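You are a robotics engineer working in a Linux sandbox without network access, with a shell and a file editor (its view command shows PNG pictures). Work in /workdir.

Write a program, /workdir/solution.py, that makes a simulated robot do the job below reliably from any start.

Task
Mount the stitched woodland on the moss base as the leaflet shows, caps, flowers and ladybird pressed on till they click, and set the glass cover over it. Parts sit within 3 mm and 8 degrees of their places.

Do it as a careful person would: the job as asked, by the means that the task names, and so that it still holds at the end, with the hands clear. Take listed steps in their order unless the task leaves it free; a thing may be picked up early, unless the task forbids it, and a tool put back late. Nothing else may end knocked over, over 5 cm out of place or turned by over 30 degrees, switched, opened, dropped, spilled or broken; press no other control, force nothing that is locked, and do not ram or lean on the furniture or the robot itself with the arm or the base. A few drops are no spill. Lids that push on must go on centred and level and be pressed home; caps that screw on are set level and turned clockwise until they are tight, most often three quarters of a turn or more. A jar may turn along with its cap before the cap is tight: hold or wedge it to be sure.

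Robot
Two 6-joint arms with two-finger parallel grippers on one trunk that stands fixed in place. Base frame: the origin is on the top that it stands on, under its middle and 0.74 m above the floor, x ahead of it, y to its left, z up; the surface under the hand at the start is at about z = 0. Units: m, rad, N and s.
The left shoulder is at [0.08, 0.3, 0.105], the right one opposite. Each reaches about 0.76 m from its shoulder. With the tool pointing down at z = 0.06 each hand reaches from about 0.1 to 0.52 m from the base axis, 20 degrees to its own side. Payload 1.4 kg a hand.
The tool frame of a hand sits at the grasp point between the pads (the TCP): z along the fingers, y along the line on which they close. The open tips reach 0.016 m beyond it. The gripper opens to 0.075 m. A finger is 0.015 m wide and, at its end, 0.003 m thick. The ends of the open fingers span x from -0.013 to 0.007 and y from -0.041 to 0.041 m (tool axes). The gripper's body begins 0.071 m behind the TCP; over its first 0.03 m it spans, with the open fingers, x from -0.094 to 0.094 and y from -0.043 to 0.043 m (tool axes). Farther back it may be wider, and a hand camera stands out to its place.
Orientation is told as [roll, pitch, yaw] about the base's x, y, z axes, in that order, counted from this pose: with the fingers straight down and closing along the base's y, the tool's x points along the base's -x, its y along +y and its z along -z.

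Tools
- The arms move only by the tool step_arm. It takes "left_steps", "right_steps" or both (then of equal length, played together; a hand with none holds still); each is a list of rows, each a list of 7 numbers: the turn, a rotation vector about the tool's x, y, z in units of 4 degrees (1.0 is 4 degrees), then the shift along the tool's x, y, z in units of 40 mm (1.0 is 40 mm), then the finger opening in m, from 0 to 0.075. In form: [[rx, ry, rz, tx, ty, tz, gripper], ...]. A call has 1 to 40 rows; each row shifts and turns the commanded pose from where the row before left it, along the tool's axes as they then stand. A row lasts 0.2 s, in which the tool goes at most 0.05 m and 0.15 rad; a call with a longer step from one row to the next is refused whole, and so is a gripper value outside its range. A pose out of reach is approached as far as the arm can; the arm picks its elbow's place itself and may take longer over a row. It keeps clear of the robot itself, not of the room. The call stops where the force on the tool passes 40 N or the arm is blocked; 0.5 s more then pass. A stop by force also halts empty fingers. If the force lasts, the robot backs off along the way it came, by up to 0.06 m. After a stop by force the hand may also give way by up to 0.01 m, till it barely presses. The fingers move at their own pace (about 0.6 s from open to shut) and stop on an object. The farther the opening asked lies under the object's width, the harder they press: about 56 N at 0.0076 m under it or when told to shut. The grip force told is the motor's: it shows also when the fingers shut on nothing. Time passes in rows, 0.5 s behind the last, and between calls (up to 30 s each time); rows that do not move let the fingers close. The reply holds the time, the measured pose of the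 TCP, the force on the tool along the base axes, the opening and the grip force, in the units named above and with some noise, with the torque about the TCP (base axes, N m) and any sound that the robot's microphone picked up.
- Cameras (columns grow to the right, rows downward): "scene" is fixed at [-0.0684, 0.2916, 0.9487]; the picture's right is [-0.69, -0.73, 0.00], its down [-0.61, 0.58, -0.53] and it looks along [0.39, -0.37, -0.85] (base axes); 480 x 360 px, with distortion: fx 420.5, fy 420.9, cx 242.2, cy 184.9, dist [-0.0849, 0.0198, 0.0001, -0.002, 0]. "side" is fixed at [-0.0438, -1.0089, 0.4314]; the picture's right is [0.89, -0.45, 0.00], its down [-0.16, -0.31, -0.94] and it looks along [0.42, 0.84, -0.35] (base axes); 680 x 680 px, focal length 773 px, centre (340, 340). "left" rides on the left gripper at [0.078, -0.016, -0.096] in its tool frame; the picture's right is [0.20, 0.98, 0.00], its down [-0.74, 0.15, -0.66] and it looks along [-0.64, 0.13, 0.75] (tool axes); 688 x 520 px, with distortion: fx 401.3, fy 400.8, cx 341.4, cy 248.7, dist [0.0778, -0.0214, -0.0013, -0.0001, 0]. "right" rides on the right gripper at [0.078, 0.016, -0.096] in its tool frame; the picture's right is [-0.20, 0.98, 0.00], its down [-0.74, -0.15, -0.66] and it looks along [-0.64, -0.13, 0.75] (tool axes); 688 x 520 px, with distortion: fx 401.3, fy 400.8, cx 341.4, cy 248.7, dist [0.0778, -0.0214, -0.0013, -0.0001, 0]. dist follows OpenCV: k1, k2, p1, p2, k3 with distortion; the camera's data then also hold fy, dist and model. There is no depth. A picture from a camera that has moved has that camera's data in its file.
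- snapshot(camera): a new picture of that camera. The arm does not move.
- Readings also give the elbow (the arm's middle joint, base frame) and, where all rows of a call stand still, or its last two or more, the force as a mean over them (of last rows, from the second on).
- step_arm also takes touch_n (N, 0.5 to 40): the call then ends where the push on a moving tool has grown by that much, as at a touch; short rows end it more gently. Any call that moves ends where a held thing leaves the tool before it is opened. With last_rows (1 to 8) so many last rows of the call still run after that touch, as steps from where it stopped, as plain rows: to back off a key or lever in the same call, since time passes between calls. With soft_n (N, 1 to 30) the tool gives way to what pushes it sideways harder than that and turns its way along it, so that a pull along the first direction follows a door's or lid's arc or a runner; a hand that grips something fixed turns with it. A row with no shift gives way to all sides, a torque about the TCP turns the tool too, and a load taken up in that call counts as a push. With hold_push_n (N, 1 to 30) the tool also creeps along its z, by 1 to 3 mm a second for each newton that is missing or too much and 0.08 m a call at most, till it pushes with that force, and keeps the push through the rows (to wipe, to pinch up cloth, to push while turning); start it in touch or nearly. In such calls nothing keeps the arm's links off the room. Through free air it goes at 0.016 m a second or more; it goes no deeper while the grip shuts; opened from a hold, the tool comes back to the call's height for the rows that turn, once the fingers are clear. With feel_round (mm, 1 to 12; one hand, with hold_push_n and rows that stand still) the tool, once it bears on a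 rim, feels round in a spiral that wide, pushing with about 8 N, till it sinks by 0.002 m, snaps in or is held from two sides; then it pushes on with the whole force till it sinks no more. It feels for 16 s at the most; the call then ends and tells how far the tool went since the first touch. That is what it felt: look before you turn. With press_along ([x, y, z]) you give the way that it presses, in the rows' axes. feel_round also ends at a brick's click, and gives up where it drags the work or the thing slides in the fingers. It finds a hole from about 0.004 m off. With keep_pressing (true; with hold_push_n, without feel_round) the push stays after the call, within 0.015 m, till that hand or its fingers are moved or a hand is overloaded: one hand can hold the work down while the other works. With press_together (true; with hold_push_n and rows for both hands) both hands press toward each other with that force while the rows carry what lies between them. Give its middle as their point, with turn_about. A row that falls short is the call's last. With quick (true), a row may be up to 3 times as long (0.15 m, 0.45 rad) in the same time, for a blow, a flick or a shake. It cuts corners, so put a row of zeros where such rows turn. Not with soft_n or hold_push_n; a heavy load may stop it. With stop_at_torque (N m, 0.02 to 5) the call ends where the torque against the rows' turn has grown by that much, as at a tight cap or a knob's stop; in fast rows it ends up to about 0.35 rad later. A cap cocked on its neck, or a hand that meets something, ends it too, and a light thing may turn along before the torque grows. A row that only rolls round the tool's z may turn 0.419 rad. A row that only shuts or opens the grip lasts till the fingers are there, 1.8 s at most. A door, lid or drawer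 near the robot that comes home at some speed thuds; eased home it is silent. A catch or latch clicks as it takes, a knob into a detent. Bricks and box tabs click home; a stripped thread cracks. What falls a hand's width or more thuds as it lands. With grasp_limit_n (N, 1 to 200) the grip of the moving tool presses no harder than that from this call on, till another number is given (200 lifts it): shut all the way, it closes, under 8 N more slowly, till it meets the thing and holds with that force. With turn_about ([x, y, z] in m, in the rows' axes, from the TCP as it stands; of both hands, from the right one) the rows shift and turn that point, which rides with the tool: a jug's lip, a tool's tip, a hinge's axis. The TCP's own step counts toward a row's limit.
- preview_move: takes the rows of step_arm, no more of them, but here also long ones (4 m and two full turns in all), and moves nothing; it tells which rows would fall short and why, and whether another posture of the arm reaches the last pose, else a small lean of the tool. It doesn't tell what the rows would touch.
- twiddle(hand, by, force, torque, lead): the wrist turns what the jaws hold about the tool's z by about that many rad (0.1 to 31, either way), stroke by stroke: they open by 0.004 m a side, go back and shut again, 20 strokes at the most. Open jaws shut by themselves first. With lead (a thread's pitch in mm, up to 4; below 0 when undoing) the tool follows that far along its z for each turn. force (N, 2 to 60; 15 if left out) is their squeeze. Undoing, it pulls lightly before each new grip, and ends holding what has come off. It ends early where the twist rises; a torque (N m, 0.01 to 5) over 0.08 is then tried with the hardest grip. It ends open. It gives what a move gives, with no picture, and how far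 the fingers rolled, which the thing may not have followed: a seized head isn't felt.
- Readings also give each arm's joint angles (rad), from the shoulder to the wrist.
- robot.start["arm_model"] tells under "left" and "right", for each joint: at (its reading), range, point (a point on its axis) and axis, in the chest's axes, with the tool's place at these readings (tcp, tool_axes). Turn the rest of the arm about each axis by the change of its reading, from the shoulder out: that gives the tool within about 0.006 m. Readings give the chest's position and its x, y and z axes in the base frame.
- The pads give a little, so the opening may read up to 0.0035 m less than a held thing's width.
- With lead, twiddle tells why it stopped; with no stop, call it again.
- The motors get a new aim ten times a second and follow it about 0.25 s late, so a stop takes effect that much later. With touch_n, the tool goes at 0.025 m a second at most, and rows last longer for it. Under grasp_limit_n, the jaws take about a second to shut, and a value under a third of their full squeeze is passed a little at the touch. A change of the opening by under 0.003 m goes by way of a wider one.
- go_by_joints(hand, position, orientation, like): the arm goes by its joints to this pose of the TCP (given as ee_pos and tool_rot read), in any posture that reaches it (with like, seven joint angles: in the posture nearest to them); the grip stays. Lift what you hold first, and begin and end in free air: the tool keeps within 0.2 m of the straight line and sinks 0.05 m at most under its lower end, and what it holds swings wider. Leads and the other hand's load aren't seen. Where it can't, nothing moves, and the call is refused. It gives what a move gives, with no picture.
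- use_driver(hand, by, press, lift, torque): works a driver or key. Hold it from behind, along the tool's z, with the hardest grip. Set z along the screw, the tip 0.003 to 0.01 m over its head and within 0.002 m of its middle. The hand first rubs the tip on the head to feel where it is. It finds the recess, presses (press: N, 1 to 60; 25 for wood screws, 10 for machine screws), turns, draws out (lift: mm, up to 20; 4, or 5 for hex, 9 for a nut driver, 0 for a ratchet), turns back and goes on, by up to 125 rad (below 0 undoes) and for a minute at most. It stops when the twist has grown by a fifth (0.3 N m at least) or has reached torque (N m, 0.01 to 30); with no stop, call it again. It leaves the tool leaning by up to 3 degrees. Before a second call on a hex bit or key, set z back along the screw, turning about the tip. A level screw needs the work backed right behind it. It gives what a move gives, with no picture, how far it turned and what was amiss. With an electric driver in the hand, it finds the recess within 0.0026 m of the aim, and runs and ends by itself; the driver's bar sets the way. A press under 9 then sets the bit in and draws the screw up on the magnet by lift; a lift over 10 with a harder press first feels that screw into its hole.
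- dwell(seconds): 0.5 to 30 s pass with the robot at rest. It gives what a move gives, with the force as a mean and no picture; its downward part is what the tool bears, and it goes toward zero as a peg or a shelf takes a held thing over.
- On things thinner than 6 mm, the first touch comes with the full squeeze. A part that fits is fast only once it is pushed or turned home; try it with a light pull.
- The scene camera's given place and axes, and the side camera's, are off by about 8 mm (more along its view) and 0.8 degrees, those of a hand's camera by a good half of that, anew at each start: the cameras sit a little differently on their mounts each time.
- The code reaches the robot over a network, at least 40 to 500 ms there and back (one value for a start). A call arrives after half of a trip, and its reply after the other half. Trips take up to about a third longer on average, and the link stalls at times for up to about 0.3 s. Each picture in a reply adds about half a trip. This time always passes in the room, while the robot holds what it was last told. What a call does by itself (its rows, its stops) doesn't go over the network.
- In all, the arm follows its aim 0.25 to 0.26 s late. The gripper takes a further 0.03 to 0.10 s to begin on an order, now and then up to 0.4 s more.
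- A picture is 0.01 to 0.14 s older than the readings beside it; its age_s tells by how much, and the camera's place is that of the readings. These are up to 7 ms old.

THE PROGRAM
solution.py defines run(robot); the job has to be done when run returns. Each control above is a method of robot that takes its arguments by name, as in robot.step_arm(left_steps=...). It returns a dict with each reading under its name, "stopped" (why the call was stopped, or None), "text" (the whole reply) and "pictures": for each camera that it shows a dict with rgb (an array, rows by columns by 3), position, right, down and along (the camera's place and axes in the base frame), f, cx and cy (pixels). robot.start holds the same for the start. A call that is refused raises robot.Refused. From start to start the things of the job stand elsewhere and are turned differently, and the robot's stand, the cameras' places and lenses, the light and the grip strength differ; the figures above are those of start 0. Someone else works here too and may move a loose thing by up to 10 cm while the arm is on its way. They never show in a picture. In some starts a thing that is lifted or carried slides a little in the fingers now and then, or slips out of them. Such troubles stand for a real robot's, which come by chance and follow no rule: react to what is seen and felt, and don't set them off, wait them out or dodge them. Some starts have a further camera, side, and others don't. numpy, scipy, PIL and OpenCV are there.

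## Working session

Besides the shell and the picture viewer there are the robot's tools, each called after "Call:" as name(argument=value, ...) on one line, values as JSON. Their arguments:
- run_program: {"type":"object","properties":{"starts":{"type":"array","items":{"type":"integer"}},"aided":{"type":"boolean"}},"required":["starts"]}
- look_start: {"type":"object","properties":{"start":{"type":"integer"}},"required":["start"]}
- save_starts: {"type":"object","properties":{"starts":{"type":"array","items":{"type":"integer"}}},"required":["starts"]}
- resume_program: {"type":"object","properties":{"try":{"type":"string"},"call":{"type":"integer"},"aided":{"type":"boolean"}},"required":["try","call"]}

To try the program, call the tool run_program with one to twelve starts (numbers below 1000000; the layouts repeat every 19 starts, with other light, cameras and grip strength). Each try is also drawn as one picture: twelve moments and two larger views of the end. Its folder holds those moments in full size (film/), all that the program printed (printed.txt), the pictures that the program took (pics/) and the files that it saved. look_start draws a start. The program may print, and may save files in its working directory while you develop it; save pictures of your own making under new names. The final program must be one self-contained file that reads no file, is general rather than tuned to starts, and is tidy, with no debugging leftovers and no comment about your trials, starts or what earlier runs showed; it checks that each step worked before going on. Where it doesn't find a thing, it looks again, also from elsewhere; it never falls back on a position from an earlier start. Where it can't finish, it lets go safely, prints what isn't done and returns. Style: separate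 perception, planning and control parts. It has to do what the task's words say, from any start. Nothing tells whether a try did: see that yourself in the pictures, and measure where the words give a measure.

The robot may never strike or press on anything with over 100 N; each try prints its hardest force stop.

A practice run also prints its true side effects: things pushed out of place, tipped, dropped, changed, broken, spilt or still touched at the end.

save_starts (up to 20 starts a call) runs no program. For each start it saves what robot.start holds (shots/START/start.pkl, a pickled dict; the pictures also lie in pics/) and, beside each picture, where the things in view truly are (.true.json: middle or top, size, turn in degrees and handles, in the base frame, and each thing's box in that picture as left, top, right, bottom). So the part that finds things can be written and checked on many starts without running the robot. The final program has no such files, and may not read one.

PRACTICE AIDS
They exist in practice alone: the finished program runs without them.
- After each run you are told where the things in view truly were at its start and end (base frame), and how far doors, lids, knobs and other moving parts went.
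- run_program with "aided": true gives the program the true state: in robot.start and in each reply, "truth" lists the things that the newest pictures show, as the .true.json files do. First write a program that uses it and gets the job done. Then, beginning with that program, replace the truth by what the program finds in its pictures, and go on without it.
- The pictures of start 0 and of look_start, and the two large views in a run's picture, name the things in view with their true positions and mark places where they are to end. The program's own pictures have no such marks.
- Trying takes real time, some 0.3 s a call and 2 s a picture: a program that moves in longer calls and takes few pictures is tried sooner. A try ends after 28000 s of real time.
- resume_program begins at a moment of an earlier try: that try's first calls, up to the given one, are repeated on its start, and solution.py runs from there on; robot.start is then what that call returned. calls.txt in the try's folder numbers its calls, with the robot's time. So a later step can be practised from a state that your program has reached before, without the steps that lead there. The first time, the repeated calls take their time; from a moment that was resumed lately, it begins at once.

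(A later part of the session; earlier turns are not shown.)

```bash
cd /workdir && cat src/40_views.py src/50_parts.py src/52_surroundings.py
```

```text
# =============================================================================================
# Perception: pictures
# =============================================================================================

class View:
    """A picture of a hand's camera, with the motors' angles and the camera's estimated pose."""

    def __init__(self, hand, picture, opening, balance=None):
        self.hand, self.opening, self.rgb, self.balance = hand, opening, picture["rgb"], balance
        self.doubt = 0.7             # how far off the pose may be, in pixels
        self.size = np.array(self.rgb.shape[1::-1])
        self.focal = np.array([picture["f"], picture.get("fy", picture["f"])])
        self.centre = np.array([picture["cx"], picture["cy"]])
        self.distortion = np.array(picture.get("dist", np.zeros(5)), float)
        u, _, vt = np.linalg.svd(np.array([picture[k] for k in ("right", "down", "along")]).T)
        self.pose = shift(picture["position"])
        self.pose[:3, :3] = u @ vt
        self.q = backward(SIDES[hand], self.pose @ inverse(CAMERA_MOUNT[SIDES[hand]]))

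    @property
    def eye(self):
        return self.pose[:3, 3]

    def project(self, points, pose=None):
        """Pixels at which world points appear."""
        pose = self.pose if pose is None else pose
        local = (points - pose[:3, 3]) @ pose[:3, :3]
        flat = np.where(local[..., 2:] > MM, local[..., :2] / np.maximum(local[..., 2:], MM), 9.0)
        k1, k2, p1, p2 = self.distortion[:4]
        r2 = np.minimum(np.sum(flat ** 2, -1, keepdims=True), 2.0)
        tangential = np.array([p2, p1])
        gain = 1 + r2 * (k1 + k2 * r2) + 2 * (flat @ tangential)[..., None]
        return (flat * gain + r2 * tangential) * self.focal + self.centre

    def bearings(self, pixels):
        """Unit directions, in the camera's own axes, of the rays through (n, 2) pixels."""
        flat = ((np.reshape(pixels, (-1, 1, 2)) - self.centre) / self.focal).astype(float)
        if not len(flat):
            return np.zeros((0, 3))
        flat = cv2.undistortPoints(flat, np.eye(3), self.distortion)[:, 0]
        return unit(np.c_[flat, np.ones(len(flat))])

    def rays(self, pixels):
        return self.bearings(pixels) @ self.pose[:3, :3].T

    def on_level(self, pixels, height):
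        """Where the rays through the pixels meet a level plane."""
        rays = self.rays(pixels)
        return self.eye + rays * (height - self.eye[2]) / np.minimum(rays[:, 2:], -1e-3)

    def contains(self, pixels, border=2):
        inside = (pixels > border) & (pixels < self.size - 1 - border)
        return inside[..., 0] & inside[..., 1]

    @cached_property
    def segments(self):
        return segment(np.minimum(self.rgb * self.balance, 255))

    def shed(self):
        """Keeps only the materials of the picture, which take far less memory."""
        self.segments, self.rgb = self.segments, None
        return self

    @property
    def labels(self):
        return self.segments[0][0]

    def material_at(self, pixels):
        """The likeliest material at the pixels; beyond the picture, as if the robot hid it."""
        cells = np.clip(pixels + 0.5, 0, self.size - 1).astype(int) // 2
        return np.where(self.contains(pixels), self.labels[cells[..., 1], cells[..., 0]], ROBOT)

    def share(self, materials, pixels):
        """How much of the picture at each pixel is of the material given for it."""
        labels, shares = (maps.reshape(2, -1) for maps in self.segments)
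        fine, cell = np.modf(np.clip((pixels - 0.5) / 2, 0, self.size / 2 - 1.001))
        columns, total = self.size[0] // 2, 0
        corner = (cell[..., 1] * columns + cell[..., 0]).astype(int)
        for i, j in itertools.product((0, 1), (0, 1)):
            at = corner + i + j * columns
            weight = abs(1 - i - fine[..., 0]) * abs(1 - j - fine[..., 1])
            total = total + weight * (shares[:, at] * (labels[:, at] == materials)).max(0)
        return total / 255

    @cached_property
    def blobs(self):
        """For each material of the parts, the middles of its patches, in pixels."""
        found = {}
        for material in range(ROBOT + 1, len(MATERIALS)):
            mask = (self.labels == material).astype(np.uint8)
            _, _, stats, middles = cv2.connectedComponentsWithStats(mask)
            found[material] = 2 * middles[1:][stats[1:, cv2.CC_STAT_AREA] >= 10] + 0.5
        return found


def sample(image, pixels):
    """The image's values at a 2-D array of fractional pixels."""
    return cv2.remap(image, pixels.astype(np.float32), None, cv2.INTER_LINEAR,
                     borderMode=cv2.BORDER_REPLICATE)


def square_grid(half, pitch):
    """Points of a square raster in the plane z = 0."""
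    ticks = np.arange(-round(half / pitch), round(half / pitch) + 1) * pitch
    return np.stack(np.broadcast_arrays(ticks[None], ticks[:, None], 0.0), -1)


def best_match(image, template):
    """Correlation and sub-pixel offset from the image's middle of the template's best match."""
    scores = cv2.matchTemplate(image, template, cv2.TM_CCOEFF_NORMED)
    _, best, _, (i, j) = cv2.minMaxLoc(scores)
    if not (0 < i < scores.shape[1] - 1 and 0 < j < scores.shape[0] - 1):
        return -1.0, np.zeros(2)
    before, after = scores[[j, j - 1], [i - 1, i]], scores[[j, j + 1], [i + 1, i]]
    fine = 0.5 * (before - after) / np.minimum(before - 2 * best + after, -1e-9)
    return best, np.array([i, j]) + fine - (np.array(scores.shape[::-1]) - 1) / 2


# =============================================================================================
# Perception: the poses of the parts
# =============================================================================================

# How well a pose is known beforehand: shifts (mm) and turns (degrees) about x, y and z.
STANDING = np.array([30, 30, 3, 0.7, 0.7, 60])
LYING = np.array([30, 30, 3, 8, 8, 60])
NEARLY_KNOWN = np.array([4, 4, 0.6, 0.4, 0.4, 3])
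OFFERED = np.array([3, 3, 3, 0.5, 0.5, 0.5])
IN_HAND = np.array([2.5, 1, 0.1, 1, 2.5, 1])         # along the tool's axes
HANGING = np.array([8, 8, 4, 2, 2, 0.1])
IN_SEAT = np.array([0.3, 0.3, 3, 1.5, 1.5, 1.5])
ON_PLINTH = np.array([4, 4, 2, 0.1, 0.1, 0.1])
RING_HEIGHT, RING_THICKNESS = 2 * MM, 5.5 * MM


def ring_outline(view, pose):
    """The two edges of the cover's brass ring, in the form of outline()."""
    spokes = turn_z(np.arange(60) * np.pi / 30)[:, :3, 0]
    ring = spokes * COVER_RADIUS + Z * RING_HEIGHT
    across = unit(np.cross(np.cross(Z, spokes), ring - apply(inverse(pose), view.eye)))
    points = np.vstack([ring + side * across * RING_THICKNESS / 2 for side in (1, -1)])
    pixels = view.project(apply(pose, points))
    return (points, pixels, unit(pixels - np.roll(pixels, len(ring), 0)),
            np.full(len(points), MATERIAL["brass"]))


def outline(view, shape, pose):
    """Points on the visible edges of a shape's pieces, their pixels, normals and materials."""
    if shape.kind == "cover":
        return ring_outline(view, pose)
    eye_height = apply(inverse(pose), view.eye)[2]
    pieces = []
    for material, corners in shape.pieces:
        pixels = view.project(apply(pose, corners))
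        if not view.contains(pixels, -400).all():
            continue
        hull = cv2.convexHull(pixels.astype(np.float32), returnPoints=False)[:, 0]
        sides = pixels[np.roll(hull, -1)] - pixels[hull]
        normals = unit(sides[:, ::-1] * [1, -1])
        run = np.r_[0, np.cumsum(norm(sides, axis=1))]
        places = np.interp(np.arange(1, run[-1], 2 + run[-1] / 80), run, np.arange(len(run)))
        side, along = places.astype(int), places[:, None] % 1
        points = corners[hull[side]] * (1 - along) + corners[np.roll(hull, -1)[side]] * along
        depth = max(corners[:, 2].min() - eye_height, eye_height - corners[:, 2].max())
        pieces.append((material, depth, points, normals[side],
                       normals, np.sum(normals * pixels[hull], 1)))
    edges = [(np.zeros((0, 3)), np.zeros((0, 2)), np.zeros((0, 2)), np.zeros(0, int))]
    for material, depth, points, normals, own, _ in pieces:
        pixels = view.project(apply(pose, points))
        shown = np.ones(len(points), bool)
        for other, other_depth, _, _, walls, offsets in pieces:
            if walls is not own and (other == material or other_depth < depth):
                shown &= ((pixels + normals) @ walls.T - offsets).max(1) > 0.5
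                shown &= (pixels @ walls.T - offsets).max(1) > (0 if other == material else 1.5)
        edges.append((points[shown], pixels[shown], normals[shown], np.full(shown.sum(), material)))
    return [np.concatenate(column) for column in zip(*edges)]


def find_edges(view, shape, pose, reach):
    """How far out the picture has its edge at each point of the outline; NaN for no edge.

    Points at which something else may hide the shape are left out.
    """
    points, pixels, normals, materials = outline(view, shape, pose)
    steps = np.linspace(-reach, reach, 17)
    share = view.share(materials[:, None], pixels[:, None] + normals[:, None] * steps[:, None])
    inner, outer = share[:, :-1], share[:, 1:]
    places = steps[:-1] + (inner - 0.5) / np.maximum(inner - outer, 1e-3) * reach / 8
    places = np.where((inner >= 0.5) & (outer < 0.5), places, np.inf)
    misses = np.take_along_axis(places, abs(places).argmin(1)[:, None], 1)[:, 0]
    found = np.isfinite(misses)
    beyond = view.material_at(pixels + normals * np.where(found, misses + 2.5, -1)[:, None])
    free = (beyond < ROBOT) | np.isin(beyond, materials)
    return points[free], normals[free], np.where(found, misses, np.nan)[free]


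def fit_pose(shape, views, guess, doubt, frame=None, reaches=(8, 4, 2, 2)):
    """The pose near the guess at which the shape's outline lies on the edges in the views.

    doubt is the spread of the guess along and about the axes of the frame, and reaches are how
    far (mm) edges are sought in each round.  Each view may be a little off as a whole, and its
    edges a little wide.
    """
    frame = shift(apply(guess, shape.middle)) if frame is None else frame
    pose, axes, pivot = guess, frame[:3, :3], apply(inverse(guess), frame[:3, 3])
    for reach in reaches:
        middle = apply(pose, pivot)
        so_far = np.r_[(middle - frame[:3, 3]) @ axes / MM,
                       turn_vector(pose @ inverse(guess)) @ axes / DEG, np.zeros(3 * len(views))]
        stiffness = np.r_[doubt, np.ravel([(view.doubt, view.doubt, 0.25) for view in views])] ** -2.0
        slopes, misses, scales = [], [], []
        for k, view in enumerate(views):
            pixels = max(reach * MM * view.focal[0] / norm(middle - view.eye), 3)
            points, normals, miss = find_edges(view, shape, pose, pixels)
            found = ~np.isnan(miss)
            points, normals = apply(pose, points[found]), normals[found]
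            moved = view.project(points[:, None] + np.eye(4, 3) * MM)
            gradient = np.einsum("nij,nj->ni", moved[:, :3] - moved[:, 3:], normals)
            slope = np.zeros((len(points), len(stiffness)))
            slope[:, :3] = gradient @ axes
            slope[:, 3:6] = np.cross(points - middle, gradient) @ axes * DEG / MM
            slope[:, 6 + 3 * k:9 + 3 * k] = np.c_[normals, np.ones(len(points))]
            slopes.append(slope)
            misses.append(miss[found])
            scales.append(np.full(len(points), pixels / 7))
        slope, miss, scale = map(np.concatenate, (slopes, misses, scales))
        move = np.zeros(len(stiffness))
        for leniency in (3, 1.5, 1, 1):
            weighted = slope.T / (1 + ((miss - slope @ move) / (leniency * scale)) ** 2)
            move = np.linalg.solve(weighted @ slope + np.diag(stiffness),
                                   weighted @ miss - stiffness * so_far)
        pose = shift(axes @ move[:3] * MM) @ about(middle, turn(axes @ move[3:6] * DEG)) @ pose
    return pose


def agreement(shape, views, pose):
    """The share of the shape's outline that lies on edges in the views, from 0 to 1."""
    misses = []
    for view in views:
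        reach = max(shape.roughness * view.focal[0] / norm(pose[:3, 3] - view.eye), 4)
        misses += list(find_edges(view, shape, pose, reach)[2] / reach)
    return np.nansum(1 - np.square(misses)) / (len(misses) + 5)


def is_absent(shape, views, pose):
    """Whether the views show mostly background where the shape should be."""
    points = apply(pose, shape.balls[:, :3])
    seen = np.array([view.material_at(view.project(points)) for view in views])
    return np.mean(seen < ROBOT) > 0.5 * np.mean(seen != ROBOT) + 0.1


def fit_held(hand, views):
    """The pose of a hand's load, which may have slid or swung round, and its agreement.

    The outline of a squat part hardly shows how it is turned, so that is taken on trust.
    """
    shape, tool, fits = hand.load.shape, hand.tool, []
    squat = shape.height < 0.04
    swings = DEG * np.array([0] if squat else [0, -12, 12, -25, 25, -45, 45, -70, 70])
    for slide, swing in itertools.product([0] if squat else [0, 8 * MM], swings):
        guess = shift(-Z * slide) @ tool @ about(PADS, turn_y(swing)) @ hand.hold
        doubt = IN_HAND * np.repeat([1, 0.15 if squat else 1], 3) + bool(slide or swing)
        pose = fit_pose(shape, views, guess, doubt, tool @ shift(PADS), (6, 3, 1.5, 1.5))
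        score = agreement(shape, views, pose)
        fits.append((pose, score - 0.12 * bool(slide or swing) - 0.05 * abs(swing)))
        if fits[-1][1] > 0.5:
            break
    return max(fits, key=lambda fit: fit[1])


def clearest_views(views, shape, pose, count):
    """The views that show a place best, from directions that differ."""
    probes = apply(pose, shape.balls[:, :3])
    if shape.kind == "cover":
        probes = apply(pose, shape.corners[:24])
    lines = np.array([view.eye for view in views]) - probes.mean(0)
    worth = np.array([np.mean(view.material_at(view.project(probes)) != ROBOT) ** 2
                      for view in views]) / norm(lines, axis=1)
    chosen = []
    while len(chosen) < count and worth.max() > 0.05:
        best = worth.argmax()
        chosen.append(views[best])
        worth *= np.minimum(0.4 + angle_between(lines, lines[best]), 1)
        worth[best] = 0
    return chosen


def guess_poses(scene, shape, rest, views):
    """Rough poses of a shape, resting in the given way, that put it on patches of its materials."""
    material = [m for m, _ in shape.pieces if MATERIALS[m] not in ("wood", "brass")][-1]
    corners = np.vstack([corners for m, corners in shape.pieces if m == material])
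    upright = abs(rest[2, 2]) > 0.99
    turned = turn_z(np.arange(1 if upright and shape.is_round else 24) * np.pi / 12) @ rest
    centres, guesses = apply(turned, corners.mean(0)), []
    for level in (0, HOLDER_HEIGHT, BASE_HEIGHT):
        for sunk in {0, PEG_LENGTH * (upright and level > 0 and shape.has_peg)}:
            spots = np.vstack([view.on_level(view.blobs[material], level - sunk + centres[0, 2])
                               for view in views])
            spots = spots[np.unique(np.rint(spots / (4 * MM)), axis=0, return_index=True)[1]]
            grounded = abs(scene.ground_distance(spots * [1, 1, 0] + Z * level)) < 0.012
            spots = spots[grounded & is_within_reach(spots)]
            guesses.append((shift(spots[:, None] - centres) @ turned).reshape(-1, 4, 4))
    guesses = np.concatenate(guesses)
    probes = [(m, c.mean(0) + 0.33 * np.ptp(c, axis=0) * way)
              for m, c in shape.pieces for way in (X, -X, Z, -Z)]
    materials, points = (np.array(column) for column in zip(*probes))
    points = apply(guesses, points)
    own = np.isin(np.arange(len(MATERIALS)), materials)
    hits, looks = np.zeros(len(guesses)), np.full(len(guesses), len(probes) / 2)
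    for view in views:
        near = view.contains(view.project(points[:, 0]), -60)
        seen = view.material_at(view.project(points[near]))
        hits[near] += own[seen].sum(1) + (seen == materials).sum(1)
        looks[near] += (own[seen] | (seen < ROBOT)).sum(1)
    score, best = hits / looks, []
    while len(best) < 5 and len(score) and score.max() > 0.6:
        k = score.argmax()
        best.append(guesses[k])
        apart = norm(points - points[k], axis=-1)[:, 2::4].max(1)
        score *= np.interp(apart, [7 * MM, 10 * MM, 0.02 + 0.3 * shape.height], [0, 0.7, 1])
    if shape.kind == "snail":
        best += [pose @ shift(-5 * MM * X) @ turn_z(np.pi) for pose in best[:2]]
    return best


def guess_cover(views):
    """The place on the table at which most brass lies on a circle of the cover's size."""
    pitch = 4 * MM
    votes = np.zeros((300, 600), np.float32)
    corner = np.array([-0.2, -1.2, 0])
    for view in views:
        pixels = 2 * np.argwhere(view.labels == MATERIAL["brass"])[:, ::-1] + 0.5
        cells = np.rint((view.on_level(pixels, RING_HEIGHT) - corner) / pitch)[:, :2]
        cells = cells[np.all((cells >= 0) & (cells < votes.shape), 1)].astype(int)
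        votes[cells[:, 0], cells[:, 1]] += 1
    ring = np.exp(-((norm(square_grid(0.11, pitch), axis=-1) - COVER_RADIUS) / pitch) ** 2)
    score = cv2.filter2D(np.sqrt(votes), -1, ring, borderType=cv2.BORDER_CONSTANT)
    return shift(corner + pitch * np.r_[np.unravel_index(score.argmax(), score.shape), 0])


def candidate_poses(scene, shape, views):
    """Poses in which the views may show the shape at rest, each with a score of up to 1."""
    if shape.kind == "cover":
        guesses = [guess_cover(views), scene.seat(scene.part("cover"))]
    else:
        guesses = [guess for rest in shape.rests for guess in guess_poses(scene, shape, rest, views)]
    for guess in guesses:
        some = clearest_views(views, shape, guess, 6)
        if some:
            shown = scene.exposed(shape, guess)
            pose = fit_pose(shown, some, guess, STANDING if guess[2, 2] > 0.9 else LYING)
            afloat = scene.ground_distance(apply(pose, shown.corners)).min() * (shown.kind != "knob")
            unstable = (afloat / 0.025) ** 2 + (angle_between(pose[2, :3], guess[2, :3]) / 1.2) ** 2
            unlikely = (unstable + 0.1 * (pose[2, 2] < 0.98 and not shape.has_peg)
                        + 0.25 / len(some) ** 2 - 0.2 * (shape.kind == "cover"))
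            yield agreement(shown, some, pose) - unlikely, pose


def find_parts(scene, parts, views, least_score):
    """Gives those of the parts a pose that the views show resting somewhere.

    Returns the places where the others may be.
    """
    candidates = [(score, pose, part) for part in parts
                  for score, pose in candidate_poses(scene, part.shape, views)]
    hints = {}
    for score, pose, part in sorted(candidates, key=lambda candidate: -candidate[0]):
        if part.pose is None and score > 0.2 and not scene.is_taken(part.shape, pose):
            if score > least_score:
                part.pose = pose
            else:
                hints.setdefault(part, apply(pose, part.shape.middle))
    return list(hints.values())


def is_well_seen(part, views):
    """Whether the views that agree on the part are near enough and far enough apart to fix it."""
    lines = [view.eye - part.middle for view in clearest_views(views, part.shape, part.pose, 6)
             if agreement(part.shape, [view], part.pose) > 0.3]
    knowledge = sum(((np.eye(3) - np.outer(unit(line), unit(line))) / (line @ line) for line in lines),
                    np.zeros((3, 3)))
    return np.linalg.eigvalsh(knowledge)[0] > 2


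# =============================================================================================
# Perception: the base, the holder and what else stands about
# =============================================================================================

FARTHEST = 0.72                      # the arms stay within this distance ahead


def is_within_reach(points):
    return ((points[:, 0] > 0) & (points[:, 0] < FARTHEST)
            & (norm(abs(points) - 0.3 * Y, axis=1) < 0.8))


def material_votes(views, points, material):
    """For each point, in how many views it lies on the material, and in how many on other ground."""
    hits, misses = np.zeros((2,) + points.shape[:-1], np.float32)
    for view in views:
        seen = view.material_at(view.project(points))
        hits += seen == material
        misses += (seen < ROBOT) & (seen != material)
    return hits, misses


def guess_place(views, material, height, radius):
    """The rough middle of the large thing that is of the material; None if it does not show."""
    pitch = 8 * MM
    grid = square_grid(0.9, pitch)[:, 100:200] + Z * height
    hits, misses = material_votes(views, grid, material)
    disc = (norm(square_grid(radius, pitch), axis=-1) <= radius).astype(np.float32)
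    score = cv2.filter2D((hits - misses) / (hits + misses + 0.5), -1, disc / disc.sum())
    return grid.reshape(-1, 3)[score.argmax()] if score.max() > 0.25 else None


def find_holder(views):
    """The pose of the board in which the tall parts stand; None if there is none."""
    near = guess_place(views, HOLDER, HOLDER_HEIGHT, 0.13)
    if near is None:
        return None
    grid = square_grid(0.22, 2 * MM) + near
    inside = np.ones(grid.shape[:2], bool)
    for points in (grid, grid * [1, 1, 0]):
        hits, misses = material_votes(views, points, HOLDER)
        inside &= hits > 4 * misses
    inside = cv2.morphologyEx(inside.astype(np.uint8), cv2.MORPH_OPEN, np.ones((5, 5)))
    _, labels, stats, _ = cv2.connectedComponentsWithStats(inside)
    if len(stats) < 2:
        return None
    points = grid[labels == 1 + stats[1:, cv2.CC_STAT_AREA].argmax()][:, :2]
    middle, size, angle = cv2.minAreaRect((points / MM).astype(np.float32))
    return shift(np.r_[middle, 0] * MM) @ turn_z((angle + 90 * (size[0] > size[1])) * DEG)


def table_cells():
    indices = np.moveaxis(np.indices(CLUTTER_CELLS[:2] + (1,))[..., 0], 0, -1)
    return CLUTTER_CORNER + CLUTTER_PITCH * indices


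def unknown_clutter():
    """Heights that things at the back of the table are not expected to pass."""
    return np.interp(table_cells()[..., 0], [0.46, 0.6, FARTHEST - 0.01, FARTHEST],
                     [0, 0.19, 0.27, 0.45])


def map_clutter(views):
    """Heights up to which each cell of the table may be taken by things that are not of the kit.

    A point is free if the cameras have seen the table or the kit through it.
    """
    cells = table_cells()
    heights = np.zeros(CLUTTER_CELLS[:2])
    x, y = cells[..., 0], cells[..., 1]
    taken = (x > 0.04) & ((x > 0.115) | (abs(y) > 0.42))
    levels = np.r_[0.01:0.06:0.01, 0.06:0.31:0.02]
    for level, above in zip(levels, levels[1:]):
        points = cells[taken] + Z * level
        through, blocked = np.zeros((2, len(points)))
        for view in views:
            seen = view.material_at(view.project(points))
            downward = view.eye[2] - level > 0.25 * norm(points - view.eye, axis=1)
            through += (seen != OTHER) & (seen != ROBOT) & downward
            blocked += seen == OTHER
        taken[taken] = through < 1 + (blocked > 3)
        heights[taken] = above
    return np.where(x > FARTHEST, 0.45, np.minimum(heights, leaflet_slope(heights > 0)))


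def leaflet_slope(taken):
    """Limits to the heights of cells: what covers much of the table is a leaflet, and leans back."""
    large = cv2.morphologyEx(taken.astype(np.uint8), cv2.MORPH_OPEN, np.ones((13, 1))) > 0
    large &= np.arange(len(taken))[:, None] * CLUTTER_PITCH + CLUTTER_CORNER[0] > 0.42
    return np.where(large, 0.01 + 1.5 * CLUTTER_PITCH * np.cumsum(large, 0), np.inf)


MOSS_PITCH = 0.5 * MM


def moss_picture(view, pose, base, half, materials=(OTHER, TABLE, HOLDER, BASE)):
    """The pattern of the moss as seen from straight above, and where nothing hides it."""
    grid = square_grid(half, MOSS_PITCH)
    pixels = view.project(apply(base, grid), pose)
    grey = np.log(sample(view.rgb[..., 1], pixels).astype(np.float32) + 16)
    shown = np.isin(view.material_at(pixels), materials) & (norm(grid, axis=-1) < half)
    shown = cv2.erode(shown.astype(np.float32), np.ones((5, 5)))
    mean = cv2.blur(grey * shown, (15, 15)) / np.maximum(cv2.blur(shown, (15, 15)), 1e-3)
    return (grey - mean) * shown, shown


def learn_moss(calibration):
    """A picture of the empty moss in the base's frame, from the steepest views of it."""
    base, pictures = calibration.base, []
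    for view, seen, pixels in sorted(calibration.sockets,
                                     key=lambda s: -unit(s[0].eye - base[:3, 3])[2])[:12]:
        pose = resect(view, apply(base, SOCKETS[seen]), pixels, 1.0)
        pictures.append(moss_picture(view, pose, base, MOSS_RADIUS))
    grey, shown = (np.array(column, np.float32) for column in zip(*pictures))
    return grey.sum(0) / np.maximum(shown.sum(0), 1)


def match_moss(view, base, moss):
    """The camera's pose according to the moss's pattern, given the base's; None without a match."""
    pose, half = view.pose, 14
    for search in (10, 3):
        grey, shown = moss_picture(view, pose, base, MOSS_RADIUS)
        padded, points, moves = np.pad(moss, search), [], []
        for i, j in itertools.product(range(half + 2, len(moss) - half, 18), repeat=2):
            patch = np.s_[i - half:i + half + 1, j - half:j + half + 1]
            window = np.s_[i - half:i + half + 2 * search + 1, j - half:j + half + 2 * search + 1]
            if shown[patch].mean() > 0.6:
                score, move = best_match(padded[window], grey[patch])
                if score > 0.55:
                    points.append([j - len(moss) // 2, i - len(moss) // 2, 0])
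                    moves.append([*move, 0])
        if len(points) < 8:
            return None
        pixels = view.project(apply(base, np.multiply(points, MOSS_PITCH)), pose)
        points = apply(base, np.add(points, moves) * MOSS_PITCH)
        pose = resect(view, points, pixels, 2.0)
    agreeing = norm(view.project(points, pose) - pixels, axis=1) < 1
    return pose if agreeing.sum() >= 8 and agreeing.mean() > 0.6 else None


def refind_base(view, near, moss):
    """The rough pose of a base whose middle is near the point, at any heading; None if unseen."""
    grey = cv2.pyrDown(moss_picture(view, view.pose, shift(near), MOSS_RADIUS + 0.025, BASE)[0])
    disc = norm(square_grid(MOSS_RADIUS, MOSS_PITCH), axis=-1) < MOSS_RADIUS - 5 * MM
    template, matches = cv2.pyrDown(moss * disc), []
    for angle in np.arange(0, 360, 1.5):
        rotation = cv2.getRotationMatrix2D((len(template) // 2,) * 2, -angle, 1)
        score, move = best_match(grey, cv2.warpAffine(template, rotation, template.shape))
        matches.append((score, shift(near + np.r_[move, 0] * 2 * MOSS_PITCH) @ turn_z(angle * DEG)))
    score, pose = max(matches, key=lambda match: match[0])
    return pose if score > 0.2 else None


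def may_show_base(view, pose):
    """Whether the view shows the base, or what stands before it, all round the moss's edge."""
    edge = apply(pose, turn_z(np.arange(36) * np.pi / 18)[:, :3, 0] * MOSS_RADIUS)
    seen = view.material_at(view.project(edge))
    return np.sum(seen < BASE) < 0.2 * np.sum(seen == BASE)


def locate_base(view, guess, moss):
    """The pose of the base, which is within some 2 cm of the guess; None if it is not there."""
    guess = shift([*guess[:2, 3], BASE_HEIGHT]) @ turn_z(heading(guess))
    camera = match_moss(view, guess, moss)
    if camera is None:
        guess = refind_base(view, guess[:3, 3], moss)
        camera = None if guess is None else match_moss(view, guess, moss)
    return None if camera is None else view.pose @ inverse(camera) @ guess
```

```bash
cd /workdir && sed -n 28,95p src/30_kit.py; sed -n 150,213p src/45_calibration.py; cat sb.py; cat tl.sh; cat sub.py
```

```text
def slab(material, *corners):
    """A convex piece from (x, y, z) corners in mm, mirrored in y."""
    return MATERIAL[material], MM * np.array([[x, s * y, z] for x, y, z in corners for s in (1, -1)])


def block(material, *corners):
    """A convex piece from (x, y, z) corners in mm, mirrored in x and y."""
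    return slab(material, *[(s * x, y, z) for x, y, z in corners for s in (1, -1)])


def dome(material, radius, wall, height):
    return lathe(material, (radius, 0), *[(radius * np.cos(a), wall + (height - wall) * np.sin(a))
                                          for a in np.linspace(0, np.pi / 2, 7)])


@dataclass(eq=False)
class Shape:
    """A stack of convex pieces (material, corners); its frame is at its foot, with z up."""
    kind: str
    pieces: list

    @cached_property
    def corners(self):
        return np.vstack([corners for _, corners in self.pieces])

    @cached_property
    def height(self):
        return self.corners[:, 2].max()

    @property
    def middle(self):
        return Z * self.height / 2

    @property
    def has_peg(self):
        return self.pieces[0][0] == MATERIAL["wood"]

    @property
    def is_round(self):
        return self.kind not in ("fern", "snail")

    @property
    def snaps_on(self):
        return self.kind in ("cap", "flower", "ladybird")

    @property
    def entry(self):
        """How far above its seat the shape begins to engage."""
        return PEG_LENGTH if self.has_peg else MM * {"ladybird": 4, "cover": 16}.get(self.kind, 7)

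    @property
    def lift(self):
        """The step up from its seat to where the shape is clear."""
        return Z * (0.145 if self.kind == "cover" else 0.026 if self.has_peg else 0.018)

    @property
    def roughness(self):
        """How far the true outline strays from the modelled one."""
        return MM * {"fern": 3, "knob": 3, "flower": 2, "snail": 2}.get(self.kind, 1.3)

    @property
    def weight(self):
        """In N, as far as the arms feel it."""
        return 4.2 if self.kind == "cover" else 0.0

    @cached_property
    def without_foot(self):
        self.matches = np.zeros((0, 8))

    def add(self, view, near):
        """Takes in a view, and the sockets in it of the base, which is near the point."""
        self.views.append(view)
        found = find_sockets(view, near) if view.contains(view.project(near)) else None
        if found:
            self.base = found[0]
            self.sockets.append((view, *found[1:]))

    def sightings(self, hand):
        return sum(view.hand == hand for view, _, _ in self.sockets)

    def finish(self, tip_views):
        """Fits the errors to the sockets and finger tips, and then to all spots that views share."""
        self.tips = [(view, find_finger_tips(view)) for view in tip_views]
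        self.solve(50)
        self.solve(1.5)
        self.matches = match_features(self.views)
        self.solve(4)
        self.solve(1.2)

    def camera_pose(self, view):
        return self.arms[view.hand].tool(view.q) @ self.arms[view.hand].mount

    def solve(self, tolerance):
        """Refits; misses over the tolerance (pixels) count less."""
        hands = np.array([view.hand for view in self.views])
        q = np.array([view.q for view in self.views])
        torques = gravity_torques(q)
        a, b = self.matches[:, 0].astype(int), self.matches[:, 4].astype(int)
        base_before = self.base

        def unpack(x):
            arms = {hand: Kinematics(SIDES[hand], errors)
                    for hand, errors in zip(SIDES, np.split(x[3:], 2))}
            return arms, base_before @ shift([x[0] / 100, x[1] / 100, 0]) @ turn_z(x[2] / 20)

        def misses(x):
            arms, base = unpack(x)
            poses = np.zeros((len(q), 4, 4))
            for hand, arm in arms.items():
                own = hands == hand
                poses[own] = arm.tool(q[own], torques[own]) @ arm.mount
            sockets = [view.project(apply(base, SOCKETS[seen]), poses[self.views.index(view)])
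                       - pixels for view, seen, pixels in self.sockets]
            tips = [view.project(finger_tips(view.opening), arms[view.hand].mount) - pixels
                    for view, pixels in self.tips]
            gaps, _ = ray_gaps(
                poses[a, :3, 3], np.einsum("nij,nj->ni", poses[a, :3, :3], self.matches[:, 1:4]),
                poses[b, :3, 3], np.einsum("nij,nj->ni", poses[b, :3, :3], self.matches[:, 5:]))
            return np.concatenate(sockets).ravel(), np.ravel(tips), gaps * self.views[0].focal[0]

        def residuals(x):
            sockets, tips, gaps = misses(x)
            return np.r_[soften(np.r_[sockets, gaps], tolerance), 4 * soften(tips, tolerance), x]

        x = least_squares(residuals, np.r_[0, 0, 0, self.arms["left"].errors,
                                           self.arms["right"].errors], rounds=12)
        self.arms, self.base = unpack(x)
        for view in self.views:
            view.pose = self.camera_pose(view)


"""sb.py run starts: one line per setback"""
import sys,re,glob
r=int(sys.argv[1])
for d in sorted(glob.glob('runs/%03d_start*'%r),key=lambda d:int(d.split('start')[1])):
    s=d.split('start')[1]
    if sys.argv[2:] and s not in sys.argv[2:]: continue
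    k=0;xs=[];part='';out=[]
    for l in open(d+'/trace.txt'):
        m=re.search(r'look \w+ #(\d+)',l)
        if m: k=m.group(1)
        m=re.search(r' plan (.*?) cost',l)
        if m: part=m.group(1)
        m=re.search(r' X (\w+)',l)
        if m: xs.append(m.group(1))
        if 'PRINT Setback' in l:
            t=l.split('Setback: ')[1].replace('the ','').replace(part,'~').replace(' is not where it was',' LOST').replace('moss ','').replace(' hand','').replace('stopped in row','stop')[:34].strip()
            if 'not been found' in t or 'cover LOST' in t or (part=='cover' and '~ LOST' in t) or (out and out[-1].endswith(t) and 'can bring' in t): xs=[];continue
            out.append('%s#%s %s[%s] %s'%(l.split()[0],k,part,xs[0] if xs else '',t));xs=[]
    print(s,'|',' | '.join(out[:int(__import__('os').environ.get('N',7))]))
#!/bin/bash
# tl.sh run start from to [exclude]
awk -v a=$3 -v b=$4 '$1>=a && $1<=b' runs/$(printf %03d $1)_start$2/trace.txt | grep -vE " base \[| X (mount|pick|recover|set_down|try_seat)|settle|> (recover|try_seat|let_go|lower|close_on)|${5:-zzz}" | cut -c1-5,19-${W:-150} | sed 's/  */ /g;s/\[ /[/g'
def sub(f,*pairs):
    f=f if '/' in f else '/workdir/src/'+f;s=open(f).read()
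    for p in pairs:
        assert p[0] in s,(f,p[0])
        if len(p)==2: s=s.replace(*p)
        else: a=s.index(p[0]);b=s.index(p[1],a) if p[1] else len(s);s=s[:a]+p[2]+s[b:]
    open(f,'w').write(s)
```

```bash
cd /workdir && cat src/62_grips.py
```

```text
# =============================================================================================
# Planning: grips, and how a part gets from where it lies to its seat
# =============================================================================================

GRIP_PITCHES = DEG * np.r_[-160, -140, -125, -110:111:10, 125, 140, 160, 180]
HANDOVER_COST, SET_DOWN_COST = 4.0, 3.0
PUSH_LIFT = 0.04 * Z


@dataclass(eq=False)
class Grip:
    """A way of holding a shape."""
    pose: np.ndarray                 # the tool's pose in the shape's frame
    width: float
    retreat: np.ndarray              # the tool's step back to where the fingers are clear
    cost: float = 0.0                # how poorly it holds
    mounting_cost: float = 0.0       # how poorly it serves to put the part in its seat


@dataclass(eq=False)
class Reach:
    """How a hand takes or leaves a part in some grip at some place."""
    cost: float = np.inf
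    tool: np.ndarray = None
    opening: float = FULL_OPENING
    shortfall: float = 0.0           # how much less deeply than the grip says the fingers go


def grip_places(shape):
    """Where the pads may close on a shape: x, z, turn about z, width (mm, degrees), two costs."""
    top = shape.height / MM
    return {
        "acorn": [(0, 21.5, 0, 19.4, 0, 0), (0, 2, 0, 8, 0.3, np.inf)],
        "stalk": [(0, z, 0, 13.3, 0.01 * abs(z - 45), 0) for z in np.arange(top - 14, 30, -16)]
                 + [(0, 15, 0, 17, 0.5, 1), (0, 2, 0, 8, 0.5, np.inf)],
        "stem": [(0, z, 0, 9.8, 0, 0) for z in {28, top - 25}]
                + [(0, top - 14, 0, 13.2, 0.5, 0), (0, 2, 0, 8, 0.5, np.inf)],
        "fern": [(0, z, 0, 5.6, 0.004 * z, 0.01 * z) for z in (38, 50, top - 18)]
                + [(0, z, 90, 20, 0, 0) for z in (14.5, 17.5)]
                + [(0, 18, 0, 12, 0, 0), (0, 2, 0, 5, 0.3, np.inf), (0, 2, 90, 14, 0.8, np.inf),
                   (0, 37, 90, 29, 2, np.inf)],
        "snail": [(-2.5, 27, a, 13.4, 0, 0) for a in (0, 180)]
                 + [(0, 1.5, a, 14 if a % 180 else 5, 0.3, np.inf) for a in (0, 90, 180, 270)]
                 + [(-2.2, 28, a, 19, 1.0, 1.0) for a in (90, 270)],
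        "cap": [(0, 7, 0, 2 * shape.corners[:, 0].max() / MM, 0, 0)],
        "flower": [(0, 11, 0, 28.6, 0, 0), (0, 2, 0, 22, 1.5, 1.0)],
        "ladybird": [(0, 7, 0, 18, 0, 0)],
        "cover": [(0, 168, 0, 27, 0, 0)],
    }[shape.kind]


def sight_cost(tool, best_slant):
    """How poorly the camera of a tool, posed in a shape's frame, sees the shape's foot."""
    camera = tool @ CAMERA_MOUNT[1]
    slant = np.arctan2(np.cross(tool[:3, 1], -Z) @ camera[:3, 3], camera[2, 3])
    _, down, along = inverse(camera)[:3, 3]
    return min(((slant - best_slant) / (22 * DEG)) ** 2, 5) + 20 * (down < -0.5 * along)


@lru_cache(maxsize=None)
def grips_of(shape):
    """The grips in which the pads close on the intended place and nothing else is in the way."""
    grips = []
    slant = DEG * (28 if shape.height > 0.04 else 18)
    depth = MM * (9 if shape.has_peg else 11 if shape.snaps_on else 5)
    for (x, z, spin, width, *costs), pitch in itertools.product(grip_places(shape), GRIP_PITCHES):
        pose = (shift(MM * np.array([x, 0, z])) @ turn_z(spin * DEG) @ turn_y(pitch) @ TOOL_DOWN
                @ shift(-Z * depth))
        across, side, along = apply(inverse(pose), shape.skin).T
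        between = (along < 0.0175) & (across < 0.0088) & (across > along - 0.0225)
        body = hand_balls(0, width * MM + 2 * MM)
        if np.all(abs(side[between]) < (width / 2 + 1) * MM) \
                and shape.gaps(placed(pose, body[body[:, 2] < -0.03])).min() > 0:
            extent = along[abs(across) < 0.013].min() - MM
            grips.append(Grip(pose, width * MM, shift(-Z * min(0.026 - extent, 0.06)), costs[0],
                              costs[1] + (shape.kind != "cover") * sight_cost(pose, slant)))
    return grips


def mishap_costs(part, tools):
    """How closely the tool poses repeat those at which the part gave trouble."""
    return sum(2 * np.exp(-(norm(tools[:, :3, 3] - tool[:3, 3], axis=1) / 0.1) ** 2
                          - (norm(tools[:, :3, :3] - tool[:3, :3], axis=(1, 2)) / 0.5) ** 2)
               for pair in part.mishaps for tool in pair)


def grip_variants(shape, grips, is_loose):
    """For each grip, the tool poses in the shape's frame that lead to it; and how askew these are.

    A loose part turns to suit the fingers as they close.
    """
    spins = shape.spins(is_loose)
    leans = DEG * np.array([0, -10, 10, -20, 20] if is_loose and shape.has_peg else [0])
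    tools = (spins[:, None] @ np.array([grip.pose for grip in grips])[:, None, None]
             @ about(PADS, turn_x(leans)))
    askew = 4 * abs(spins[:, 1, :1]) * (not shape.is_round) + 7 * abs(leans)
    return tools.reshape(len(grips), -1, 4, 4), askew.ravel()


def cramp_costs(space, postures, width, ground_slack, leeway):
    """How cramped the hand, opened round that width, is on each row of postures."""
    balls = replace(space.hand, load=None, opening=width + 7 * MM).balls(postures)
    doubt = 0.04 * (norm(balls[..., :3] - balls[..., :1, :3], axis=-1) - width).clip(0)
    gaps = (space.gaps(balls, ground_slack) - doubt).min((1, 2)) + leeway
    folded = np.maximum(1 - space.hand.own_gap(postures, balls).min(1) / 0.02, 0)
    costs = 4 * MM / np.maximum(gaps, MM) + 4 * folded ** 2
    return np.where((gaps > MM) & (folded < 1.7), costs, np.inf), gaps


def plan_reaches(scene, hand, part, pose, grips, ignore=()):
    """For each grip, the best way of taking or leaving the part at the pose."""
    shape, space = part.shape, Space.at_best(scene, hand, [part, *ignore])
    foot = scene.ground_distance(apply(pose, shape.corners)).min()
    tools, askew = grip_variants(shape, grips, pose is part.pose and abs(foot) < 8 * MM)
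    foot = foot if abs(foot) < 8 * MM else 0
    leeway = 3 * MM * (hand.load is part)            # a hold is never quite the planned one
    most_back = (5.6 if shape.has_peg else 3.6) * MM + leeway

    reaches = []
    for grip, some in zip(grips, pose @ tools):
        # Finger tips that would meet the ground take the part less deeply.
        heights = scene.ground_distance(apply(some, finger_corners(grip.width + 8 * MM)))
        backs = np.maximum(foot - heights.min(1), 0) / np.maximum(-some[:, 2, 2], 0.1)
        some = some @ shift(-Z * backs[:, None])
        costs = (grip.cost + askew + 0.8 * angle_between(some[:, :3, 2], -Z) ** 2
                 + 2 * (backs / most_back) ** 2 + mishap_costs(part, some))
        order = np.argsort(costs)
        order = order[(backs[order] < most_back) & (some[order, 2, 2] < 0.1)]
        best = Reach()
        for batch in np.split(order, range(24, len(order), 24)):
            if not len(batch) or costs[batch[0]] > best.cost:
                break
            stages = [some[batch] @ shift(share * grip.retreat[:3, 3]) for share in (0, 0.5, 1)]
            postures = space.postures(np.stack(stages + [shift(shape.lift) @ some[batch]], 1))
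            room = joint_room(postures).min(1)
            batch, postures, room = batch[room > 0], postures[room > 0], room[room > 0]
            cramps, gaps = cramp_costs(space, postures, grip.width, 4 * MM - foot, leeway)
            for k, total, gap in zip(batch, costs[batch] + cramps + 0.08 / room, gaps):
                if total < best.cost:
                    best = Reach(total, some[k], grip.width + 6 * MM + min(gap, 0.012), backs[k])
        reaches.append(best)
    return reaches


def costs_of(reaches):
    return np.array([reach.cost for reach in reaches])


@lru_cache(maxsize=None)
def pairing_costs(shape, side, grip):
    """For one hand's grip, how awkward each grip and spin of the other hand is at the same time."""
    grips, spins = grips_of(shape), shape.spins()
    first = placed(grip.pose, hand_balls(side, grip.width + 6 * MM))
    costs = np.full((len(grips), len(spins)), np.inf)
    for k, second in enumerate(grips):
        tools = spins @ second.pose
        apart = tools[:, :3, 2] @ grip.pose[:3, 2] < 0.2
        if shape.is_round:
            apart[1::2] = False
        if apart.any():
            balls = np.vstack([hand_balls(-side, second.width)[:2 * len(FINGER_BALLS)],
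                               hand_balls(-side, second.width + 0.016)])
            doubt = 0.2 * np.maximum(-balls[:, 2] - 0.01, 0)
            gap = np.maximum((ball_gaps(placed(tools[apart], balls), first) - doubt).min(1), 1e-6)
            costs[k, apart] = np.where(gap > 3 * MM, second.cost + 0.01 / gap, np.inf)
    return costs


def plan_meeting(scene, giver, offset, rng):
    """A posture of the giver, in mid-air, at which the other tool can be at the offset from its own."""
    taker = replace(scene.other(giver), opening=FULL_OPENING)
    count = 6000
    tools = (shift(rng.uniform([0.2, -0.15, 0.14], [0.5, 0.15, 0.38], (count, 3)))
             @ turn_z(rng.uniform(-np.pi, np.pi, count)) @ turn_y(np.arccos(rng.uniform(-1, 1, count)))
             @ turn_z(rng.uniform(-np.pi, np.pi, count)))[:, None]
    spaces = Space.at_best(scene, giver), Space.at_best(scene, taker)
    stages = shift([0 * Z, -0.045 * Z])
    giving, taking = spaces[0].postures(tools @ stages), spaces[1].postures(tools @ offset @ stages)
    room = np.minimum(joint_room(giving), joint_room(taking)).min(1)
    for k in np.argsort(-room)[:60]:
        if room[k] > 0.1 and spaces[0].clearance(giving[k]).min() > TRAVEL_GAP \
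                and spaces[1].clearance(taking[k]).min() > TRAVEL_GAP:
            return giving[k, 0]
    return None


def rate_spots(scene, part, spots, hands):
    """For resting poses on the table, how unhandy they are for the hands, and their free room."""
    places, balls = apply(spots, part.shape.middle), placed(spots, part.shape.balls)
    room = np.min([Space.at_best(scene, hands[0], [part]).gaps(balls, 1.0),
                   scene.table_room(balls[..., :3].reshape(-1, 3)).reshape(len(spots), -1)
                   - balls[..., 3], stand_distance(balls[..., :3]) / 2 - balls[..., 3]], (0, 2))
    costs = np.max([abs(norm((places - swivel_point(hand.side))[:, :2], axis=1) - 0.3)
                    for hand in hands], 0)
    return costs - 5 * np.minimum(room, 0.035), room


def free_spots(scene, part, rest, hands, rng, shun=None):
    """Resting poses on the table, clear of other things and handy for the hands, best first."""
    count = 800
    spots = (shift(rng.uniform([0.12, -0.7, 0], [0.55, 0.7, 0], (count, 3)))
             @ turn_z(rng.uniform(-np.pi, np.pi, count)) @ rest)
    costs, room = rate_spots(scene, part, spots, hands)
    if shun is not None:
        costs -= 3 * np.minimum(norm(apply(spots, part.shape.middle) - shun, axis=1),
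                                0.12 + part.shape.height)
    order = np.argsort(costs)
    return spots[order[room[order] > 0.012]]


@dataclass
class Push:
    """How the tips of open fingers slide a part over the table."""
    hand: Hand
    opening: float
    start: np.ndarray                # the tool's poses
    end: np.ndarray
    spot: np.ndarray                 # where the part should come to lie


def plan_pushes(scene, hand, part, rng):
    """Pushes that bring the part to a handier place, best first."""
    count = 2000
    frames = shift(part.middle * [1, 1, 0]) @ turn_z(rng.uniform(-np.pi, np.pi, count))
    steps = frames[:, :3, 0] * rng.uniform(0.02, 0.1, (count, 1))
    ahead, aside, _ = np.moveaxis(apply(inverse(frames) @ part.pose, part.shape.skin[::7]), -1, 0)
    openings = np.clip(np.ptp(aside, axis=1) / 2, 8 * MM, 0.03)
    rears = np.min(ahead * (abs(aside) < openings[:, None] / 2), 1, keepdims=True)
    touches = (frames @ shift(X * rears + 3 * MM * Z) @ turn_z(np.pi * rng.integers(2, size=count))
               @ turn_y(rng.uniform(-0.8, 0.8, count)) @ turn_x(rng.uniform(-0.1, 0.1, count))
               @ TOOL_DOWN @ shift(-16 * MM * Z))
    starts = shift(-unit(steps) * rng.uniform(0.01, 0.04, (count, 1))) @ touches
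    ends, spots = shift(steps) @ touches, shift(steps) @ part.pose
    before, during = Space.at_best(scene, hand), Space.at_best(scene, hand, [part])
    postures = before.postures(np.stack([shift(PUSH_LIFT) @ starts, starts, touches, ends], 1))
    valid = np.flatnonzero(joint_room(postures).min(1) > 0)
    costs, room = rate_spots(scene, part, np.array([part.pose, *spots[valid]]), [hand])
    for cost, k in sorted(zip(costs[1:], valid)):
        cramps = [cramp_costs(space, some[None], openings[k] - 7 * MM, 6 * MM, 0)[0]
                  for space, some in ((before, postures[k, :2]), (during, postures[k, 2:]))]
        way = np.linspace(part.pose, spots[k], 6)
        if cost < costs[0] + 0.02 and np.max(cramps) < np.inf \
                and rate_spots(scene, part, way, [hand])[1].min() >= min(room[0], 5 * MM):
            yield Push(hand, openings[k], starts[k], ends[k], spots[k])


def plan_release(scene, hand, rng):
    """Where a hand that cannot bring its load to rest leaves it with the shortest way to fall."""
    count, shape, space = 2000, hand.load.shape, Space.at_best(scene, hand)
    opening = hand.opening + 0.012
    tools = (shift(rng.uniform([0.15, -0.6, 0], [0.5, 0.6, 0], (count, 3)))
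             @ turn_z(rng.uniform(-np.pi, np.pi, count)) @ turn_y(rng.uniform(0, 1.2, count))
             @ turn_z(rng.uniform(-np.pi, np.pi, count)) @ TOOL_DOWN)
    corners = np.vstack([apply(hand.hold, shape.corners), finger_corners(opening)])
    tools = shift(-Z * apply(tools, corners)[..., 2:].min(1)) @ tools
    middles = apply(tools @ hand.hold, shape.middle)
    postures = space.postures(np.stack([tools, tools @ hand.grip.retreat,
                                        shift(shape.lift) @ tools], 1))
    for k in np.argsort(middles[:, 2] - np.minimum(scene.table_room(middles), shape.height)):
        if not np.isnan(postures[k]).any():
            balls = hand.balls(postures[k])
            if min(space.gaps(balls, 0.03).min(), *hand.own_gap(postures[k], balls)) > TRAVEL_GAP:
                return Reach(0.0, tools[k], opening)
    raise NoWay(f"no place to put the {hand.load.name} down")


@dataclass
class Route:
    """The first stage of a part's way: who takes it how, and what is done with it then."""
    cost: float = np.inf
    hand: Hand = None
    grip: Grip = None
    pick: Reach = None
    spot: np.ndarray = None          # where it is set down, if so
    takers: list = None              # the grips in which the other hand may take it over, if so


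class RoutePlanner:
    """Finds the cheapest way to bring a part from where it is, held or not, to its seat."""

    def __init__(self, scene, part, rng, ignore=()):
        self.scene, self.part, self.rng, self.ignore = scene, part, rng, ignore
        self.grips, self.best = grips_of(part.shape), Route()
        self.mounting = lru_cache(self.mounting)

    def costs(self, hand, pose, grips):
        return costs_of(plan_reaches(self.scene, hand, self.part, pose, grips, self.ignore))

    def mounting(self, hand, grip=None):
        grips = [grip] if grip else self.grips
        return (self.costs(hand, self.scene.seat(self.part), grips)
                + [grip.mounting_cost for grip in grips])

    def offer(self, route, cost, **details):
        if route.cost + cost < self.best.cost:
            self.best = replace(route, cost=route.cost + cost, **details)

    def beginnings(self):
        """The ways in which a hand has, or can get, hold of the part, cheapest first."""
        part, routes = self.part, []
        for hand in self.scene.hands.values():
            if hand.load is part:
                return [Route(0.0, hand, replace(hand.grip, pose=inverse(hand.hold), cost=0.0))]
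        for hand in self.scene.hands.values():
            picks = plan_reaches(self.scene, hand, part, part.pose, self.grips, self.ignore)
            routes += [Route(pick.cost + self.rng.uniform(0, 0.5 * part.failures), hand, grip, pick)
                       for grip, pick in zip(self.grips, picks) if pick.cost < np.inf]
        return sorted(routes, key=lambda route: route.cost)

    def plan(self):
        routes = self.beginnings()
        for route in routes:
            self.offer(route, self.mounting(route.hand)[self.grips.index(route.grip)] if route.pick
                       else self.mounting(route.hand, route.grip)[0])
        distinct = {(route.hand, route.grip.width, apply(route.grip.pose, PADS)[2].round(3),
                     round(route.grip.pose[2, 0])): route for route in routes[::-1]}
        for route in sorted(distinct.values(), key=lambda route: route.cost)[:8]:
            self.try_set_down(route)
            self.try_handover(route)
        return self.best

    def try_set_down(self, route):
        """Offers to stand the part on the table, to be taken anew by either hand."""
        shape = self.part.shape
        detour = SET_DOWN_COST + 60 * shape.height * shape.has_peg
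        if shape.has_peg and shape.height > 0.05:
            return
        for hand in self.scene.hands.values():
            if route.cost + detour < self.best.cost - 1 > self.mounting(hand).min() + detour:
                for spot in free_spots(self.scene, self.part, np.eye(4), [route.hand, hand],
                                       self.rng)[:3 if shape.is_round else 8]:
                    down = self.costs(route.hand, spot, [route.grip])[0]
                    if down < np.inf:
                        onward = self.costs(hand, spot, self.grips) + self.mounting(hand)
                        self.offer(route, detour + down / 2 + onward.min(), spot=spot)

    def try_handover(self, route):
        """Offers to pass the part to the other hand, which mounts it or passes it back."""
        shape, hand, other = self.part.shape, route.hand, self.scene.other(route.hand)
        if shape.kind == "cover" or route.cost + HANDOVER_COST + 1 > self.best.cost:
            return
        taking = pairing_costs(shape, hand.side, route.grip)
        onward = self.mounting(other).copy()
        if (taking.min(1) + onward).min() > HANDOVER_COST + 2:
            for k in np.flatnonzero(taking.min(1) < np.inf):
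                back = pairing_costs(shape, other.side, self.grips[k]).min(1) + self.mounting(hand)
                onward[k] = min(onward[k], HANDOVER_COST + back.min())
        totals = HANDOVER_COST + taking + onward[:, None]
        order = [np.unravel_index(k, totals.shape) for k in np.argsort(totals, None)[:12]]
        self.offer(route, totals.min(), takers=[
            replace(self.grips[k], pose=shape.spins()[spin] @ self.grips[k].pose)
            for k, spin in order if totals[k, spin] < np.inf])

    def plan_aside(self, shun):
        """The cheapest way to put the part, resting as it does, down well away from a point."""
        part = self.part
        rest = min(part.shape.rests, key=lambda rest: abs(rest[2, 2] - part.pose[2, 2])
                   + 0.1 * abs(rest[2, 1] - part.pose[2, 1]))
        for route in self.beginnings()[:4]:
            for spot in free_spots(self.scene, part, rest, [route.hand], self.rng, shun)[:4]:
                self.offer(route, self.costs(route.hand, spot, [route.grip])[0], spot=spot)
        return self.best

    def plan_push(self):
        """The push after which the part is easiest to pick up; None if it cannot be pushed."""
        pushes = [push for hand in self.scene.hands.values() for push in
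                  itertools.islice(plan_pushes(self.scene, hand, self.part, self.rng), 0, 18, 3)]
        return min(pushes, key=lambda push: self.costs(push.hand, push.spot, self.grips).min(),
                   default=None)
```

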